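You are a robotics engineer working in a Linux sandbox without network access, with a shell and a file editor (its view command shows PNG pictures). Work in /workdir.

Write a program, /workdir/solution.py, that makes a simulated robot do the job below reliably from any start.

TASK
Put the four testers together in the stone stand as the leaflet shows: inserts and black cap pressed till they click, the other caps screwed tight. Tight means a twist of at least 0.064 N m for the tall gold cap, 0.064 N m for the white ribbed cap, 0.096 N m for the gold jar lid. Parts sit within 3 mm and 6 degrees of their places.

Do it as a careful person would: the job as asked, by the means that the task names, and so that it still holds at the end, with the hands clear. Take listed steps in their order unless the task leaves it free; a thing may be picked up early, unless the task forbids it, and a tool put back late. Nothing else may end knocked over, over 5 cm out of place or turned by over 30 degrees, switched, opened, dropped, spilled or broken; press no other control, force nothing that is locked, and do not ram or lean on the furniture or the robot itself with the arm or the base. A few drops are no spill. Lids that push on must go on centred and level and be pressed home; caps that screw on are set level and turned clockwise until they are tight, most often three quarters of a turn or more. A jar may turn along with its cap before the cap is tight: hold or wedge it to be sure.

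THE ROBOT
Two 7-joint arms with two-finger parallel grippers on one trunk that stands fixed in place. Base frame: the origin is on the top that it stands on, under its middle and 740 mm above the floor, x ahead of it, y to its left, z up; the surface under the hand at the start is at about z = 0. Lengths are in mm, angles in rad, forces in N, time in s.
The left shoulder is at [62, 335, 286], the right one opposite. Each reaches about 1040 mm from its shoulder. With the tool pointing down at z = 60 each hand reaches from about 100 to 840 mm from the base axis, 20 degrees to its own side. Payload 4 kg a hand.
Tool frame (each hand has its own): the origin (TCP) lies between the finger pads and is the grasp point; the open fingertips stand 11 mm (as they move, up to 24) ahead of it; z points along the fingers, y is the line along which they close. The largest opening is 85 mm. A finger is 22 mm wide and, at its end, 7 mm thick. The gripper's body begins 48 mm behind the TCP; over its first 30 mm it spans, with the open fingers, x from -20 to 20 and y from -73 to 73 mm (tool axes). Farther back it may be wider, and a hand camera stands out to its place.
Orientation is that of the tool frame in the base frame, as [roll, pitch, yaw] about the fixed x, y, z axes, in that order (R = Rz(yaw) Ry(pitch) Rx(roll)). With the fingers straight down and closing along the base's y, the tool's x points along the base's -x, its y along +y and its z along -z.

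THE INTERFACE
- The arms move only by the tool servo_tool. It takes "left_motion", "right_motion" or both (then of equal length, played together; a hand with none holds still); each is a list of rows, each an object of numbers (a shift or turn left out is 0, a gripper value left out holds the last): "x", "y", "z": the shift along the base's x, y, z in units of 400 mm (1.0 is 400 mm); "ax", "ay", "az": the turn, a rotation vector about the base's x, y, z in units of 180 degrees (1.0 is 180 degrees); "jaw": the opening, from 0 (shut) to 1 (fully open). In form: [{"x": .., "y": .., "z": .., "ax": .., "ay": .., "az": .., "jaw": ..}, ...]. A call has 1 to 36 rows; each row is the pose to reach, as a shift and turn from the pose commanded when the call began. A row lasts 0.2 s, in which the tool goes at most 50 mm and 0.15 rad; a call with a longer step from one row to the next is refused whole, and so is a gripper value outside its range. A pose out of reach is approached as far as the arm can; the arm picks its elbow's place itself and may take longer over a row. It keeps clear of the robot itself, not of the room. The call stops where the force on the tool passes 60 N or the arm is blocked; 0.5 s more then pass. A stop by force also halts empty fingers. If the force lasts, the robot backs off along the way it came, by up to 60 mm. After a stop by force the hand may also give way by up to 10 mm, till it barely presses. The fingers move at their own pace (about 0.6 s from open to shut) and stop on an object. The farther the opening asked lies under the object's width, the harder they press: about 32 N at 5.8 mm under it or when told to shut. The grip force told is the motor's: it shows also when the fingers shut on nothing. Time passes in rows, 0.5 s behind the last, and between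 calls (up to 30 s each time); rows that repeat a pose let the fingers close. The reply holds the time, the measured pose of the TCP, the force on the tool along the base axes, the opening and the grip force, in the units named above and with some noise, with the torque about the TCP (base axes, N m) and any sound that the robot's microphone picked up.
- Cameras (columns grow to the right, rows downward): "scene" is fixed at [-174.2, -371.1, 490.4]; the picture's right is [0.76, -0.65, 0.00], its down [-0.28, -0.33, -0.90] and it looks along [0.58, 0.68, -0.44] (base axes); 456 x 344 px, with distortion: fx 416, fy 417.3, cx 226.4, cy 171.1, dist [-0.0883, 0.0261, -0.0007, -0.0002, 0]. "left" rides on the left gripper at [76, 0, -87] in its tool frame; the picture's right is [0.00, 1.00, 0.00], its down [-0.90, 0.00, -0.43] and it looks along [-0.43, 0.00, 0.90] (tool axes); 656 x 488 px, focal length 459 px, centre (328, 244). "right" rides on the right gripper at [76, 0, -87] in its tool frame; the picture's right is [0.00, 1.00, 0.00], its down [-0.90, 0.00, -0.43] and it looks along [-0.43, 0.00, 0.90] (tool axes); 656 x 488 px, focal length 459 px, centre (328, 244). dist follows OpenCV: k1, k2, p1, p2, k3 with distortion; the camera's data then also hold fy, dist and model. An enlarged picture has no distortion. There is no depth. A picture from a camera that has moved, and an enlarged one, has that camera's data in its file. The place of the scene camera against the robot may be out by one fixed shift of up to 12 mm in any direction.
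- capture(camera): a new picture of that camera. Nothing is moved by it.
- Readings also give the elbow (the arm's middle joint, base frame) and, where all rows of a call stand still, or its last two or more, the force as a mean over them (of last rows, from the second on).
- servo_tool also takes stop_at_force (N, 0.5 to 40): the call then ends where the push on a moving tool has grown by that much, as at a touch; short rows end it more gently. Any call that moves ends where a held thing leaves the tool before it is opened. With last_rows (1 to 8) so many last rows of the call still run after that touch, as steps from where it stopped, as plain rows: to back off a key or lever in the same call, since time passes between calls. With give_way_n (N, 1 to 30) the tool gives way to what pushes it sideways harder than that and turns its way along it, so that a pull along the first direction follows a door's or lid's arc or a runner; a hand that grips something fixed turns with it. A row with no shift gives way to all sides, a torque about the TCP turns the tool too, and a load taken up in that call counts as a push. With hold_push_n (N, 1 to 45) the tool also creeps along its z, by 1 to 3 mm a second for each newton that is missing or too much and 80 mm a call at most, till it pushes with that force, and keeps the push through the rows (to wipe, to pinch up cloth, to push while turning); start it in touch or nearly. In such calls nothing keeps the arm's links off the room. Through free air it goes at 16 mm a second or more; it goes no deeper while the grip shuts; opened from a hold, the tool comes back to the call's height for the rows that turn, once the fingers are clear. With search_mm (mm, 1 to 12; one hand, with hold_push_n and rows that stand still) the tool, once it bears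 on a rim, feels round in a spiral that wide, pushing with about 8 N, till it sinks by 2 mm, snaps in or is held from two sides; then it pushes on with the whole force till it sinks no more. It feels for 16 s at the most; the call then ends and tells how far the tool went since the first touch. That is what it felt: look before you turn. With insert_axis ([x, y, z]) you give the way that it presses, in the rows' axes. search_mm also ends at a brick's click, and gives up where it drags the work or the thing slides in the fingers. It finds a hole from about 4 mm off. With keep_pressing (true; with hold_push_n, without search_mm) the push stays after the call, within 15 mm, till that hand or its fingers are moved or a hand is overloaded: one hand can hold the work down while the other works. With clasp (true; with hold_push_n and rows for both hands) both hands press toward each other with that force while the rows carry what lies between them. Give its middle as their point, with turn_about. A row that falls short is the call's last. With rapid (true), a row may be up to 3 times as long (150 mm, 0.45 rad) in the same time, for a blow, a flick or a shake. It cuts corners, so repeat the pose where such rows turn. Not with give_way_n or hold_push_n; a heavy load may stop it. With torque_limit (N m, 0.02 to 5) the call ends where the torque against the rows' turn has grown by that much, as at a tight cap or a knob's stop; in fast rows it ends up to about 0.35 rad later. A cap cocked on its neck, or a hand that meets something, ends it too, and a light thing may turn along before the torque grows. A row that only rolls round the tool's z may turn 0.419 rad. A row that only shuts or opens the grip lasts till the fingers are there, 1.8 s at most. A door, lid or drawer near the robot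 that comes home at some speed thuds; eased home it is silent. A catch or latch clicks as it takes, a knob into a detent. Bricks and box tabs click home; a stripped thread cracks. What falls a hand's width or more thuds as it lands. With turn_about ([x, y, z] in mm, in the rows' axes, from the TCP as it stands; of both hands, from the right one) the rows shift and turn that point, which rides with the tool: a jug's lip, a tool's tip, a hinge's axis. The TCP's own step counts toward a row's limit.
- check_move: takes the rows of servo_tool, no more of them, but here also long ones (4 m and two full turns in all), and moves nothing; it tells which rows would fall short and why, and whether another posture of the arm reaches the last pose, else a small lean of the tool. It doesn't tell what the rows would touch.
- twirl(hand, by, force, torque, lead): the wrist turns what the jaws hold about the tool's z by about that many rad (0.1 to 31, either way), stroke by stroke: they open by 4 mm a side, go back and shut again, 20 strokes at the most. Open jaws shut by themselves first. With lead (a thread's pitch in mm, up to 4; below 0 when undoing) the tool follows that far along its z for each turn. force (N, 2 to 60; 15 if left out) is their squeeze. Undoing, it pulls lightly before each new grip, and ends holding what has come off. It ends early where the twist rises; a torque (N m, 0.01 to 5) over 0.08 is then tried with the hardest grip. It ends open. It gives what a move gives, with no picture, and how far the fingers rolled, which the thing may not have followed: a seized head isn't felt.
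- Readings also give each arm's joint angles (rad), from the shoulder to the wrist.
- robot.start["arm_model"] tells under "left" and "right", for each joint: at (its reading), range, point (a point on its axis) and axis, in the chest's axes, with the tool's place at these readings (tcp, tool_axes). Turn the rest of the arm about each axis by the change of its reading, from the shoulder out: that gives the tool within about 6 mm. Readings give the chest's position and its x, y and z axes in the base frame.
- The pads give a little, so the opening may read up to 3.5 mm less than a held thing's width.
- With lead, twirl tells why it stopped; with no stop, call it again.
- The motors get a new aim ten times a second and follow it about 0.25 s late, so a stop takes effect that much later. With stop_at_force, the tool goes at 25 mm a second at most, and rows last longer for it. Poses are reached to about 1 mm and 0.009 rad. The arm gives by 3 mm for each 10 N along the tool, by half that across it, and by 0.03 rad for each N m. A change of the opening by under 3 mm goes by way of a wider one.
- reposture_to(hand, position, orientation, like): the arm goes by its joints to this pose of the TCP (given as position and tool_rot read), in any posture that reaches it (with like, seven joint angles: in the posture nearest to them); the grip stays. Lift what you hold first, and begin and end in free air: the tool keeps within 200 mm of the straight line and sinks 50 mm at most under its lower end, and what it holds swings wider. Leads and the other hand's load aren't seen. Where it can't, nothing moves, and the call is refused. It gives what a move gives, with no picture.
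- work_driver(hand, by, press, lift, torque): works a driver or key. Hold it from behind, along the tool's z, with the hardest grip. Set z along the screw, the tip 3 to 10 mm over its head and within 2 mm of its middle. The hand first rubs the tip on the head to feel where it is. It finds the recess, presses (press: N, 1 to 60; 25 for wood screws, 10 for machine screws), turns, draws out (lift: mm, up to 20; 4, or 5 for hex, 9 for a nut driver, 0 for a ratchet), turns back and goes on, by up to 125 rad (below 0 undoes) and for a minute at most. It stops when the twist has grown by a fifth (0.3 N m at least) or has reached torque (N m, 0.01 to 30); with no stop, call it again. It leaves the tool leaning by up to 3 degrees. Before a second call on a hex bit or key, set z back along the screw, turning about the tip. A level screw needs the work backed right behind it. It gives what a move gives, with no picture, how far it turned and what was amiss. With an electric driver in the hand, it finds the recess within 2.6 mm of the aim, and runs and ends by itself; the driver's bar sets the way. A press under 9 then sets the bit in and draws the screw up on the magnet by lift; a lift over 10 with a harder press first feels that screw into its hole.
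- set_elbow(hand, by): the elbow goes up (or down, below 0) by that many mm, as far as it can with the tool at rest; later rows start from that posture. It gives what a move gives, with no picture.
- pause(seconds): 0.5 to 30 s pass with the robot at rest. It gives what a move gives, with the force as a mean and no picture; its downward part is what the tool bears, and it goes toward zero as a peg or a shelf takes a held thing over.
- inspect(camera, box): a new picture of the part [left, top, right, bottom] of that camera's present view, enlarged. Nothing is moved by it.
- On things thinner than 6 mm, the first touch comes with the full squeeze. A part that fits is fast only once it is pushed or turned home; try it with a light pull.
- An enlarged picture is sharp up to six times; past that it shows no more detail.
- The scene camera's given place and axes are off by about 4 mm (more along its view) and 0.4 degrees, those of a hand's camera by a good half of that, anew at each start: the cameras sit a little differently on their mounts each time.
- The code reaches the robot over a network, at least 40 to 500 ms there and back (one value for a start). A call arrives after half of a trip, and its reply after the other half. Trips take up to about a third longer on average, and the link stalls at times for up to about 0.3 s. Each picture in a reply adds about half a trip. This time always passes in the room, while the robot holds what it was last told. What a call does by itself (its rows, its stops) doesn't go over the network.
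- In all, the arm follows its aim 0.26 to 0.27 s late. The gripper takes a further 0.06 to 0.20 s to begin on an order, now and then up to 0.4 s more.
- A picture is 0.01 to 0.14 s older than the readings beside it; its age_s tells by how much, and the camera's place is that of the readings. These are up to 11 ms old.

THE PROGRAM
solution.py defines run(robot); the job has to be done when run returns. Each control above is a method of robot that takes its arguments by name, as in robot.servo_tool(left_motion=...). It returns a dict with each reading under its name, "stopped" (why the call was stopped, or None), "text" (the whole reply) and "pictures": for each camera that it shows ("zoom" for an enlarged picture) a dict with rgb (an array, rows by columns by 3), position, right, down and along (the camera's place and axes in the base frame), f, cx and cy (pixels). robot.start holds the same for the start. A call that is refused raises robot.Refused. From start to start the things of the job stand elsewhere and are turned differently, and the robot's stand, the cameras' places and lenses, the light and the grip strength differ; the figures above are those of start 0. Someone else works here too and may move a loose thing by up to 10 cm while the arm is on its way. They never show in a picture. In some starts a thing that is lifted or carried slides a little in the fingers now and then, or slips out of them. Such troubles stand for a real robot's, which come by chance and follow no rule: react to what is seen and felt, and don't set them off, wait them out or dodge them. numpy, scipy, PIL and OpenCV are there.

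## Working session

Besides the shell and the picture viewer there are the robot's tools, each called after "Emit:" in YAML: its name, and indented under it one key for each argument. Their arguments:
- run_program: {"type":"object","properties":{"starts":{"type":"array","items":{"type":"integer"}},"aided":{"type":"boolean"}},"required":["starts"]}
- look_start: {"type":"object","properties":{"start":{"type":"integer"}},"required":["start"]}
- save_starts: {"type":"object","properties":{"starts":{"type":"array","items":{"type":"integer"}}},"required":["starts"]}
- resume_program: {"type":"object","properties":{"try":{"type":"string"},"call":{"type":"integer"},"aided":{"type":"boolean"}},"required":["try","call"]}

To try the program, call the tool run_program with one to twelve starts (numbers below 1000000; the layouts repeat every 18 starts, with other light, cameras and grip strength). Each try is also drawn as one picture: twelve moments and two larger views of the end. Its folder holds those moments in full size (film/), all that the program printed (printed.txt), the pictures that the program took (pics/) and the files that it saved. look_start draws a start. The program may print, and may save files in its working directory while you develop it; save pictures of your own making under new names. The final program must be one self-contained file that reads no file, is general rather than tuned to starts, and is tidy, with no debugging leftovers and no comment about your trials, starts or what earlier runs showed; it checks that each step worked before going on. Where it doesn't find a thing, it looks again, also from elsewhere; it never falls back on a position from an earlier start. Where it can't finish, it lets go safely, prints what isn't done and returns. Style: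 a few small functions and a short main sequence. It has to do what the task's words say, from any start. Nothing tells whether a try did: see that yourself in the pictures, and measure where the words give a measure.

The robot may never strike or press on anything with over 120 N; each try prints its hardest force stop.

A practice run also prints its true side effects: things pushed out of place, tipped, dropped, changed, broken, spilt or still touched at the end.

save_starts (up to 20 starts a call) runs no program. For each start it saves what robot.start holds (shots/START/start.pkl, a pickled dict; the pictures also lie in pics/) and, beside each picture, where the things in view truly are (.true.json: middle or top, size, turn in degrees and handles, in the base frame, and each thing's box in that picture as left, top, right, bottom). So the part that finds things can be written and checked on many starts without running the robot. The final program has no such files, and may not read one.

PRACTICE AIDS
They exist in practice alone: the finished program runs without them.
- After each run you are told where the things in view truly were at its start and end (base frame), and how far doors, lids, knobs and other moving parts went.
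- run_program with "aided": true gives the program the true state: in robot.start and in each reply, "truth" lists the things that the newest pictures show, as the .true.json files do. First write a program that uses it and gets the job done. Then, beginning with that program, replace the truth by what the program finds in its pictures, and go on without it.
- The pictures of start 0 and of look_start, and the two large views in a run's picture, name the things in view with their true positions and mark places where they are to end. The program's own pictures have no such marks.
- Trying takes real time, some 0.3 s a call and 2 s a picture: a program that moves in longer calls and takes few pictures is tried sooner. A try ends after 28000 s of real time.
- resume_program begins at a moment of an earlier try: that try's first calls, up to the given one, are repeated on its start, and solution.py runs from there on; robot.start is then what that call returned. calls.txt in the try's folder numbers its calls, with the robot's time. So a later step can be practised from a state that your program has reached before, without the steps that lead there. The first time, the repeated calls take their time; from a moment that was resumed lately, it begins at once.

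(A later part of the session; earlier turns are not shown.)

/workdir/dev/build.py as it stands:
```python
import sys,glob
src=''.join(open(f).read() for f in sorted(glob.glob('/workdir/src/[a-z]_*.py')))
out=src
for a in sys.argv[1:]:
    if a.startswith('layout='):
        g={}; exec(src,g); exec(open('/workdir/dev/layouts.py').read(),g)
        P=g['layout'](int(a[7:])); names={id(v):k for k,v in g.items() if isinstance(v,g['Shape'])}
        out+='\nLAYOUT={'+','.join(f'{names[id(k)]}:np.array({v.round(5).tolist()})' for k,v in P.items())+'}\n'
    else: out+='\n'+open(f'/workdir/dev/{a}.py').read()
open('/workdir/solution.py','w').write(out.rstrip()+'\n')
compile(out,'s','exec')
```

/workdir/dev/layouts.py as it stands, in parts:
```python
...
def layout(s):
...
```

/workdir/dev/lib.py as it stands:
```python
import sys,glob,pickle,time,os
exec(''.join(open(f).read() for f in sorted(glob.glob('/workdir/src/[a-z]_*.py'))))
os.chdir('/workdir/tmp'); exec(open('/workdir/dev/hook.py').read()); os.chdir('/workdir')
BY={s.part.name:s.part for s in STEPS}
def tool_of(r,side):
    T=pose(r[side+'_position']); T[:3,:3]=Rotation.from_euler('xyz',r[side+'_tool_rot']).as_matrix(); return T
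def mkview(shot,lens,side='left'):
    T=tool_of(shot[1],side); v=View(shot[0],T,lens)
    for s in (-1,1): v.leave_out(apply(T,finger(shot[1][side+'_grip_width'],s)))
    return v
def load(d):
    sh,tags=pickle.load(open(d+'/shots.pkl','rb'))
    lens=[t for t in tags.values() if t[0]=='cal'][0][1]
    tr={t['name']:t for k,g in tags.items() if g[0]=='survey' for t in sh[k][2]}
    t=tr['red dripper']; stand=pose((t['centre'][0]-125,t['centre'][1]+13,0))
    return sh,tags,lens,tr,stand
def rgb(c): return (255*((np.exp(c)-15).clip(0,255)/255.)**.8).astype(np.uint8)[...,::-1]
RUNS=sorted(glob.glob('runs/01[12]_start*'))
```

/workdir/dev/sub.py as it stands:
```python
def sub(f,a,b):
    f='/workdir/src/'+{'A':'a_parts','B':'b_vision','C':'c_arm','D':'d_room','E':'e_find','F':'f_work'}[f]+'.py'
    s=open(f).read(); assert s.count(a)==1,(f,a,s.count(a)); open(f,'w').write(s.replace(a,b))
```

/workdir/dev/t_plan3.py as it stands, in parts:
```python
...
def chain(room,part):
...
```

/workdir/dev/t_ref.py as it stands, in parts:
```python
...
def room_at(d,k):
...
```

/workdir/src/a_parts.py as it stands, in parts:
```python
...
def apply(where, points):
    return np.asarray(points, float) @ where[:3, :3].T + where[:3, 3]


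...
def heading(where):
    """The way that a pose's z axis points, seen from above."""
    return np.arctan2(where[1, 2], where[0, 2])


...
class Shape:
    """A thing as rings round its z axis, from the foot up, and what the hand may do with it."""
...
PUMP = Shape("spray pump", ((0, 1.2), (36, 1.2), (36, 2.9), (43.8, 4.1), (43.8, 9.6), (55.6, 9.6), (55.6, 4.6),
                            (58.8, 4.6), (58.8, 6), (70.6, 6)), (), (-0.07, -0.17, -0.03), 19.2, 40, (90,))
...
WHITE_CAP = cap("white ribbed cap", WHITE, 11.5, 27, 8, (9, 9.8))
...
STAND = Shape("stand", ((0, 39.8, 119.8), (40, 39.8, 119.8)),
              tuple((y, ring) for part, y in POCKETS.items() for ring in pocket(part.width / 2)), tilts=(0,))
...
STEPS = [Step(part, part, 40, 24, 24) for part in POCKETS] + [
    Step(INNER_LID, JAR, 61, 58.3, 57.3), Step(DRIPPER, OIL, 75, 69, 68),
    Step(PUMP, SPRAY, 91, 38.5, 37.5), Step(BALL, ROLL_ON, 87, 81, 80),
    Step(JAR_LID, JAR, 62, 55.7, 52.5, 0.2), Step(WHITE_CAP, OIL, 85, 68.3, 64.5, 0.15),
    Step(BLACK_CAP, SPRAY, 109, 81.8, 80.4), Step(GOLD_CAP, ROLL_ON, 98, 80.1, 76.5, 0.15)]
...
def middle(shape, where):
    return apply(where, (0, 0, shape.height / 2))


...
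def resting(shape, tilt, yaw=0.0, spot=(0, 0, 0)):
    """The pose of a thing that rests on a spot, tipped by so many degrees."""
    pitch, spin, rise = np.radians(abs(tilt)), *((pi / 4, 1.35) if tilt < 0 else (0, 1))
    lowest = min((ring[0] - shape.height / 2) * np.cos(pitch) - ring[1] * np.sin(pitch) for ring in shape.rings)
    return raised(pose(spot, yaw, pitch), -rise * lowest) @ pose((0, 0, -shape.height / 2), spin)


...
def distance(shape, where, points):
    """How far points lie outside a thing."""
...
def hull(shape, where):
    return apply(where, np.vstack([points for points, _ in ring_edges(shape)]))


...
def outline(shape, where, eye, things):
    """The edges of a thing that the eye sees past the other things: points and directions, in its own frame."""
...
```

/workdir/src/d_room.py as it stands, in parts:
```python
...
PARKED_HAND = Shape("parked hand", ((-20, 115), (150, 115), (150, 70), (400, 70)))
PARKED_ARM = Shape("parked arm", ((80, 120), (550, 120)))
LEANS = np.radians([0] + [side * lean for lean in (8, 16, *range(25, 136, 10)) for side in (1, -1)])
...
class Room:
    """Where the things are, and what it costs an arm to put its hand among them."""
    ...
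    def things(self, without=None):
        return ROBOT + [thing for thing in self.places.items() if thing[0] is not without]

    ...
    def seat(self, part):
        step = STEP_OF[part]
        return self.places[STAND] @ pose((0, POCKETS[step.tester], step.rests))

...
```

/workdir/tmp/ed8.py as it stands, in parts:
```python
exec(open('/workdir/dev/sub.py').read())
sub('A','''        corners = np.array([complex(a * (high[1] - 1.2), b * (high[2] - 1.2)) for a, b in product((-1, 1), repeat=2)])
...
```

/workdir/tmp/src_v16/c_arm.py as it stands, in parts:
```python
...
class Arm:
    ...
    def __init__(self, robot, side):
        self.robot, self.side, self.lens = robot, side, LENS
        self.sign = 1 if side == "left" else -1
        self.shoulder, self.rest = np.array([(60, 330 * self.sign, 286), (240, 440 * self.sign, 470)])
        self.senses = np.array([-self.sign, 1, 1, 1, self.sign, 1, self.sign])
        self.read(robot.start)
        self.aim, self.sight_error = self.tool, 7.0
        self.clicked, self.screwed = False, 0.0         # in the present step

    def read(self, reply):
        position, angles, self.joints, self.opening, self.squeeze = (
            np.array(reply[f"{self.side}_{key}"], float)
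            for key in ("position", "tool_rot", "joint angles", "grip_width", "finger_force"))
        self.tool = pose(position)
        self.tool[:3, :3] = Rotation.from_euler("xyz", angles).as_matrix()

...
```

```bash
cd /workdir; cp -r src tmp/src_v17; cat > dev/t_near.py <<'E'
exec(open('/workdir/dev/t_plan3.py').read().split("if sys.argv[1]")[0])
if len(sys.argv)>3: exec(sys.argv[3])
rng=np.random.default_rng(int(sys.argv[1])); bad=0
for i in range(int(sys.argv[2])):
    s=rng.integers(18); room=Room(R); room.places=layout(s); part=STEPS[i%12].part
    if 'REST' in globals():
        for a in (room.arm,room.idle): a.rest=np.array(REST)*(1,a.sign,1)
    for st in STEPS[:i%12]: room.places[st.part]=room.seat(st.part)
    while True:
        tilt=rng.choice(part.tilts[1:] or part.tilts); 
        if rng.random()<.6 and 90 in part.tilts: tilt=90
        w=resting(part,tilt,rng.uniform(0,7),room.places[STAND][:3,3]+rng.uniform(-1,1,3)*(110,150,0))
        pts=np.vstack([hull(part,w),apply(w,outline(part,w,(0,0,9000),{})[0])])
        if all(distance(*t,pts).min()>.3 for t in room.things(part)) and distance(STAND,room.places[STAND],pts).min()<15: break
    room.places[part]=w; near=min(distance(*t,pts).min() for t in room.things(part)); t0=time.time()
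    c=(middle(part,w)-room.places[STAND][:3,3]).round()[:2]
    r=chain(room,part); bad+='NONE' in r
    print(s,part.name[:9],tilt,middle(part,w)[:2].round(),c,f'h{np.degrees(heading(w)):.0f} d{near:.0f}',r,round(time.time()-t0),flush=True)
print('bad',bad)
E
export OMP_NUM_THREADS=1; (timeout 560 python dev/t_near.py 1 48 > tmp/n1.txt 2>&1 &) ; timeout 560 python dev/t_near.py 1 48 'REST=(150,530,470); PARKED_ARM=Shape("parked arm", ((80, 85),(200,85),(200,120),(550, 120)))' > tmp/n2.txt 2>&1; sleep 10; cat tmp/n1.txt; grep -E "NONE|bad|R" tmp/n2.txt
```

```text
8 cream jar 90 [343. 137.] [ 67. -93.] h77 d2 pinch[o45 s0 al1.00 x-0]>5/5>55/35 11
12 oil bottl 180 [253. -18.] [ -23. -148.] h72 d6 pinch[o45 s0 al0.00 x0]>45/45>55/35 13
5 spray bot 90 [277. -15.] [   1. -145.] h153 d4 pinch[o35 s35 al0.00 x-15]>5/5>45/45 12
11 roll-on b -90 [338. 155.] [ 62. -75.] h115 d3 Rpinch[o75 s11 al0.97 x-7]>5/5>35/55 15
16 inner lid 180 [214. 104.] [-62. -26.] h33 d5 pinch[o45 s8 al0.00 x-2]>pinch[o45 s32 al0.00 x-7]>pinch[o45 s32 al0.00 x-6]>0/0 24
16 red dripp 100 [339. 255.] [ 63. 125.] h-36 d15 5/5>55/45 10
9 spray pum 90 [343. 160.] [ 67. -70.] h-129 d1 pinch[o15 s25 al0.00 x0]>5/5>35/55 16
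12 roller ba 180 [220. 128.] [-56.  -2.] h79 d9 pinch[o25 s8 al0.00 x-8]>45/39>51/45 20
5 gold jar  90 [201. 113.] [-75. -17.] h-94 d13 pinch[o30 s8 al1.00 x-0]>29/65 14
14 white rib 90 [211. 136.] [-65. -44.] h-89 d14 pinch[o35 s8 al1.00 x-1]>38/55 15
11 black cap 90 [214. 177.] [-62. -53.] h-75 d7 pinch[o45 s8 al0.97 x-1]>38/55 14
3 tall gold 90 [292. 523.] [66. 43.] h-170 d10 5/5>45/45 13
14 cream jar -90 [203. 305.] [-73. 125.] h89 d2 Rpinch[o65 s26 al0.00 x-12]>55/35 8
5 oil bottl 180 [229. 269.] [-47. 139.] h158 d2 pinch[o45 s16 al0.00 x-2]>45/45>55/35 11
2 spray bot 90 [343. 646.] [ 67. 116.] h-109 d8 pinch[o75 s8 al1.00 x7]>35/55 8
7 roll-on b 90 [338.  36.] [  62. -144.] h116 d2 25/25>35/55 5
4 inner lid 143 [339. 181.] [63.  1.] h-129 d9 pinch[o45 s0 al0.43 x-0]>pinch[o45 s32 al0.16 x-6]>0/0 16
12 red dripp 100 [213.  33.] [-63. -97.] h143 d13 R5/5>45/55 18
4 spray pum 90 [349. 185.] [73.  5.] h36 d2 pinch[o15 s8 al0.00 x8]>25/65 16
1 roller ba 68 [211. 110.] [-65. -20.] h-161 d14 13/55 0
9 gold jar  90 [217. 298.] [-59.  68.] h13 d4 NONE 14
6 white rib 90 [214.  85.] [-62. -45.] h-84 d9 pinch[o35 s0 al1.00 x-0]>38/55 14
7 black cap 90 [214. 179.] [-62.  -1.] h-33 d3 pinch[o45 s8 al0.50 x1]>35/55 14
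1 tall gold 90 [342. 247.] [ 66. 117.] h-150 d9 5/5>35/55 11
6 cream jar 90 [242. 278.] [-34. 148.] h110 d6 25/25>55/35 6
15 oil bottl -90 [348. 220.] [72. 90.] h74 d7 Rpinch[o60 s11 al1.00 x-0]>45/45 8
9 spray bot 90 [190. 243.] [-86.  13.] h179 d13 25/25>35/55 5
2 roll-on b 90 [208. 668.] [-68. 138.] h139 d2 45/45 0
15 inner lid 180 [343. 162.] [67. 32.] h54 d10 pinch[o45 s32 al0.00 x-7]>pinch[o45 s32 al0.30 x-6]>0/0 15
6 red dripp 180 [222.  66.] [-54. -64.] h-152 d7 pinch[o25 s16 al0.00 x4]>45/35>55/45 19
16 spray pum 90 [224.  38.] [-52. -92.] h-100 d4 pinch[o80 s0 al0.97 x-0]>35/55 11
15 roller ba 180 [220.  45.] [-56. -85.] h19 d9 pinch[o25 s16 al0.00 x4]>65/19>51/45 18
0 gold jar  90 [335. 152.] [ 59. -78.] h16 d4 35/55 0
10 white rib 180 [236. 275.] [-40. 145.] h78 d14 45/45>45/45 14
4 black cap 180 [214. 146.] [-62. -34.] h48 d10 pinch[o35 s8 al0.00 x-8]>55/35>45/45 25
16 tall gold 90 [336. 216.] [60. 86.] h-153 d3 pinch[o30 s8 al0.00 x-5]>29/65 14
11 cream jar 90 [353. 183.] [ 77. -47.] h145 d6 pinch[o45 s8 al1.00 x7]>5/5>55/35 10
8 oil bottl -90 [202. 289.] [-74.  59.] h43 d11 Rpinch[o55 s26 al0.26 x21]>55/35 8
4 spray bot 90 [302.  36.] [  26. -144.] h153 d3 pinch[o35 s16 al0.00 x-15]>5/5>45/45 12
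6 roll-on b 90 [198.  -0.] [ -78. -130.] h180 d6 5/5>35/55 6
1 inner lid 180 [340.  40.] [ 64. -90.] h14 d7 pinch[o45 s32 al0.00 x-2]>pinch[o45 s32 al0.00 x-6]>0/0 16
16 red dripp 68 [331. 199.] [55. 69.] h143 d6 pinch[o25 s0 al0.46 x-7]>33/35 11
8 spray pum 90 [328.  81.] [  52. -149.] h65 d13 45/45>25/65 7
12 roller ba 68 [220. 175.] [-56.  45.] h155 d5 R3/65>0/0 10
17 gold jar  180 [347. 202.] [ 71. -28.] h161 d11 pinch[o50 s0 al0.00 x0]>55/35>38/55 26
11 roll-on b -90 [338. 155.] [ 62. -75.] h115 d3 Rpinch[o75 s11 al0.97 x-7]>5/5>35/55 15
14 cream jar -90 [203. 305.] [-73. 125.] h89 d2 Rpinch[o65 s26 al0.00 x-12]>55/35 9
12 red dripp 100 [213.  33.] [-63. -97.] h143 d13 R5/5>45/55 10
9 gold jar  90 [217. 298.] [-59.  68.] h13 d4 Rpinch[o50 s0 al0.00 x6]>38/55 15
15 oil bottl -90 [348. 220.] [72. 90.] h74 d7 Rpinch[o60 s11 al1.00 x-0]>45/45 9
8 oil bottl -90 [202. 289.] [-74.  59.] h43 d11 Rpinch[o45 s11 al0.00 x-13]>55/35 9
12 roller ba 68 [220. 175.] [-56.  45.] h155 d5 R3/65>0/0 10
```

```bash
cd /workdir; cat > dev/t_diag.py <<'E'
exec(open('/workdir/dev/t_ref.py').read().split("if __name__")[0])
exec('sl='+open('/workdir/dev/t_plan3.py').read().split("if sys.argv[1]")[0].split('sl=')[1])
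for REST,PARKED_ARM in (((150,530,470),PARKED_ARM),((150,530,470),Shape("parked arm", ((80, 85),(200,85),(200,120),(550, 120)))),((150,530,470),Shape("parked arm", ((80, 95),(550, 95))))):
  for d,part,spot,yaw in (('runs/029_start80',WHITE_CAP,(218,302,0),0),('runs/029_start83',PUMP,(220,267,0),pi/2)):
    sh,tags=pickle.load(open(d+'/shots.pkl','rb'))
    k=max(k for k,t in tags.items() if len(t)>5 and part.name in t[5])
    room=room_at(d,k)
    for a in (room.arm,room.idle): a.rest=np.array(REST)*(1,a.sign,1)
    room.places[part]=resting(part,90,yaw,spot)
    print(PARKED_ARM.rings,part.name,chain(room,part))
E
export OMP_NUM_THREADS=1; python dev/t_diag.py
```

```text
((80, 120), (550, 120)) white ribbed cap NONE
((80, 120), (550, 120)) spray pump NONE
((80, 85), (200, 85), (200, 120), (550, 120)) white ribbed cap Rpinch[o30 s0 al0.00 x0]>5/5>35/55
((80, 85), (200, 85), (200, 120), (550, 120)) spray pump Rpinch[o80 s0 al1.00 x7]>5/5>35/55
((80, 95), (550, 95)) white ribbed cap Rpinch[o30 s0 al0.00 x0]>5/5>35/55
((80, 95), (550, 95)) spray pump Rpinch[o80 s0 al1.00 x7]>5/5>35/55
```

```bash
cd /workdir; python - <<'E'
exec(open('dev/sub.py').read())
sub('D','Shape("parked arm", ((80, 120), (550, 120)))','Shape("parked arm", ((80, 95), (550, 95)))')
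sub('C','(240, 440 * self.sign, 470)','(150, 530 * self.sign, 470)')
E
cat dev/drop.py; cat dev/brief.sh; python dev/build.py hook trace drop
```

```text
DROPS = {}
_lih2 = look_in_hand
def look_in_hand(arm, part, held):
    v = _lih2(arm, part, held); room = ROOM[0]
    rng = np.random.default_rng(int(abs(arm.joints[0]) * 1e4 + arm.robot.last['t'] * 10))
    if not DROPS:
        DROPS.update({p: 0 for p in STEP_OF}); DROPS.update({STEPS[i].part: 1 for i in rng.choice(12, 6, replace=False, p=np.array([1, 1, 1, 1, 2, 3, 3, 3, 1, 1, 1, 1]) / 19)})
        print('drops', [p.name for p in DROPS if DROPS[p]])
    if DROPS.get(part):
        DROPS[part] -= 1
        arm.move(raised(arm.aim, 60), 10)
        if rng.random() < 0.5:
            arm.move(raised(arm.aim, max(0, 190 - arm.aim[2, 3])))
            shift = (room.seat(part) - arm.aim)[:3, 3] * (1, 1, 0) * rng.uniform(0, 0.8)
            if arm.postures((pose(shift) @ arm.aim)[None])[1][0] > 0.1: arm.move(pose(shift) @ arm.aim)
        v = rng.normal(0, 1, 3) * (4, 4, 0); w = rng.normal(0, 1, 3) * (1, 1, 0)
        way = [pose(v * k) @ arm.aim @ nudge(np.r_[0, 0, 0, w * k]) for k in range(1, 6)]
        arm.follow(way[:2]); arm.follow(way[2:], part.width + 25)
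        note('DROP', part.name, middle(part, arm.tool @ held)); room.lost[part] = arm.tool @ held
        raise Trouble('dropped')
    return v
_ds = do_step
def do_step(room, step):
    if step.tester is not step.part and step.tester not in room.places: return
    try: _ds(room, step)
    except Trouble as e:
        note('FAILED', step.part.name, e); print('FAILED', step.part.name, e); room.lose(step.part)
#!/bin/bash
# brief.sh run-dir : the log of steps with something unusual in them
grep -v '^  #' $1/log.txt | awk '/^STEP/{if(odd)printf "%s",buf; buf=""; odd=0} /^(TROUBLE|FETCH|FIND|NOPLAN|FAILED)/{odd=1} !/^(HELD|MATCH stand|TROUBLE carry dropped)/{buf=buf substr($0,1,150) "\n"} END{if(odd)printf "%s",buf}'
```

Emit:
run_program:
  starts: [80,83]
  aided: true

```text
start 80: the program ran to its end; ended at 2059 s after 948 calls; force stops 1, the hardest at 70 N; side effects: tee basket was pushed out of place; picture: runs/030_start80/film.png
truly, at the start (base frame, mm): square roll-on bottle middle [461.0, 388.0, 32.0], turned 96.0 degrees; square spray bottle middle [191.0, 120.0, 34.0], turned 27.0 degrees; square oil bottle middle [57.0, 426.0, 26.0], turned -107.0 degrees; square cream jar middle [252.0, 448.0, 19.0], turned 68.0 degrees; roller ball middle [401.0, 313.0, 54.0], turned -90.0 degrees; tall gold cap middle [468.0, 441.0, 15.0], turned 95.0 degrees; spray pump middle [418.0, 136.0, 10.0], turned 156.0 degrees; black spray cap middle [481.0, 312.0, 16.0], turned 178.0 degrees; red dripper middle [401.0, 217.0, 53.0], turned -90.0 degrees; white ribbed cap middle [202.0, 388.0, 14.0], turned -19.0 degrees; inner lid middle [506.0, 243.0, 7.0], turned 148.0 degrees; gold jar lid middle [441.0, 8.0, 11.0], turned 134.0 degrees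; tester leaflet middle [645.0, 274.0, 133.0], turned -91.0 degrees; pocket divider middle [446.0, -160.0, 42.0], turned 90.0 degrees; brush cup middle [266.0, -80.0, 50.0], turned -85.0 degrees; stone tester stand middle [276.0, 230.0, 20.0], turned -90.0 degrees
truly, at the end (base frame, mm): square roll-on bottle middle [276.0, 318.0, 56.0], turned 2.0 degrees; square spray bottle middle [276.0, 261.0, 58.0], turned 90.0 degrees; square oil bottle middle [276.0, 206.0, 50.0], turned -178.0 degrees; square cream jar middle [276.0, 150.0, 43.0], turned 90.0 degrees; roller ball middle [489.0, 121.0, 7.0], turned -64.0 degrees; tall gold cap middle [276.0, 318.0, 91.0], turned -114.0 degrees; black spray cap middle [276.0, 261.0, 96.0], turned 35.0 degrees; white ribbed cap middle [276.0, 206.0, 78.0], turned 29.0 degrees; gold jar lid middle [276.0, 150.0, 63.0], turned 5.0 degrees
drops ['spray bottle', 'red dripper', 'roller ball', 'gold jar lid', 'white ribbed cap', 'tall gold cap']
find oil bottle 186.9
find spray bottle 311.2
find red dripper 532.4
find roller ball 747.9
find roller ball 977.9
find roller ball 1028.5
find roller ball 1099.3
find roller ball 1152.9
FAILED roller ball the arm didn't get to its place (stopped (left hand): the arm was blocked (hand on something outside); the commanded pose is now the measured one)
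find gold jar lid 1236.9
find white ribbed cap 1396.4
find black cap 1598.8
fetch black cap
put back black cap 1689.3
find black cap 1705.5
find tall gold cap 1822.7
find tall gold cap 1909.8
The four testers are together.

start 83: the program ran to its end; ended at 2544 s after 1032 calls; force stops 0; side effects: none; picture: runs/030_start83/film.png
truly, at the start (base frame, mm): square roll-on bottle middle [488.0, 388.0, 32.0], turned 56.0 degrees; square spray bottle middle [276.0, 439.0, 34.0], turned -2.0 degrees; square cream jar middle [419.0, 408.0, 19.0], turned 6.0 degrees; tall gold cap middle [488.0, 247.0, 15.0], turned -139.0 degrees; spray pump middle [177.0, 252.0, 10.0], turned -73.0 degrees; black spray cap middle [451.0, 164.0, 16.0], turned 45.0 degrees; red dripper middle [401.0, 217.0, 53.0], turned -90.0 degrees; white ribbed cap middle [85.0, 135.0, 14.0], turned 89.0 degrees; inner lid middle [295.0, 29.0, 7.0], turned -114.0 degrees; gold jar lid middle [396.0, 54.0, 11.0], turned -86.0 degrees; brush cup middle [266.0, -80.0, 50.0], turned -85.0 degrees; pocket divider middle [446.0, -160.0, 42.0], turned 90.0 degrees; pocket front middle [401.0, -160.0, 32.0], turned 90.0 degrees; sloping side wall middle [278.0, -162.0, 52.0], turned -90.0 degrees; teal t-shirt middle [445.0, 704.0, 18.0]; yellow basket middle [436.0, 705.0, 23.0], turned 90.0 degrees
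truly, at the end (base frame, mm): square roll-on bottle middle [276.0, 318.0, 56.0], turned -90.0 degrees; square spray bottle middle [276.0, 262.0, 58.0], turned -90.0 degrees; square oil bottle middle [276.0, 206.0, 50.0], turned 92.0 degrees; square cream jar middle [276.0, 150.0, 43.0], turned -179.0 degrees; tall gold cap middle [276.0, 318.0, 91.0], turned 94.0 degrees; black spray cap middle [276.0, 262.0, 97.0], turned 31.0 degrees; white ribbed cap middle [276.0, 206.0, 78.0], turned -134.0 degrees; gold jar lid middle [276.0, 150.0, 63.0], turned -157.0 degrees
find cream jar 147.8
drops ['cream jar', 'oil bottle', 'spray bottle', 'inner lid', 'red dripper', 'tall gold cap']
find cream jar 233.2
find oil bottle 362.3
find spray bottle 593.5
put back spray bottle 738.5
find spray bottle 763.6
find inner lid 972.1
find red dripper 1085.2
fetch red dripper
put back red dripper 1172.9
find red dripper 1189.7
fetch red dripper
put back red dripper 1273.6
find red dripper 1291.4
find red dripper 1381.2
find red dripper 1450.5
find red dripper 1521.2
find red dripper 1591.5
put back red dripper 1670.7
find red dripper 1692.7
find tall gold cap 2325.0
find tall gold cap 2389.3
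The four testers are together.
```

```bash
cd /workdir; cat dev/step.sh; dev/step.sh runs/030_start80 "roller ball" x | cut -c1-220 | head -150
```

```text
#!/bin/bash
# step.sh run part [all]: the log of one step; with a third argument also stopped/refused calls
awk -v p="STEP $2" 'index($0,"STEP")==1{on=index($0,p)==1} on' runs/$1/log.txt | grep -v "^HELD\|^MATCH stand" | { if [ -z "$3" ]; then grep -v "^  #" ; else grep -v "^  #.*   $\|^  #.*}  $" ; fi; } | sed 's/; the commanded.*//; s/  */ /g' | cut -c1-${W:-170}awk: fatal: cannot open file `runs/runs/030_start80/log.txt' for reading: No such file or directory
```

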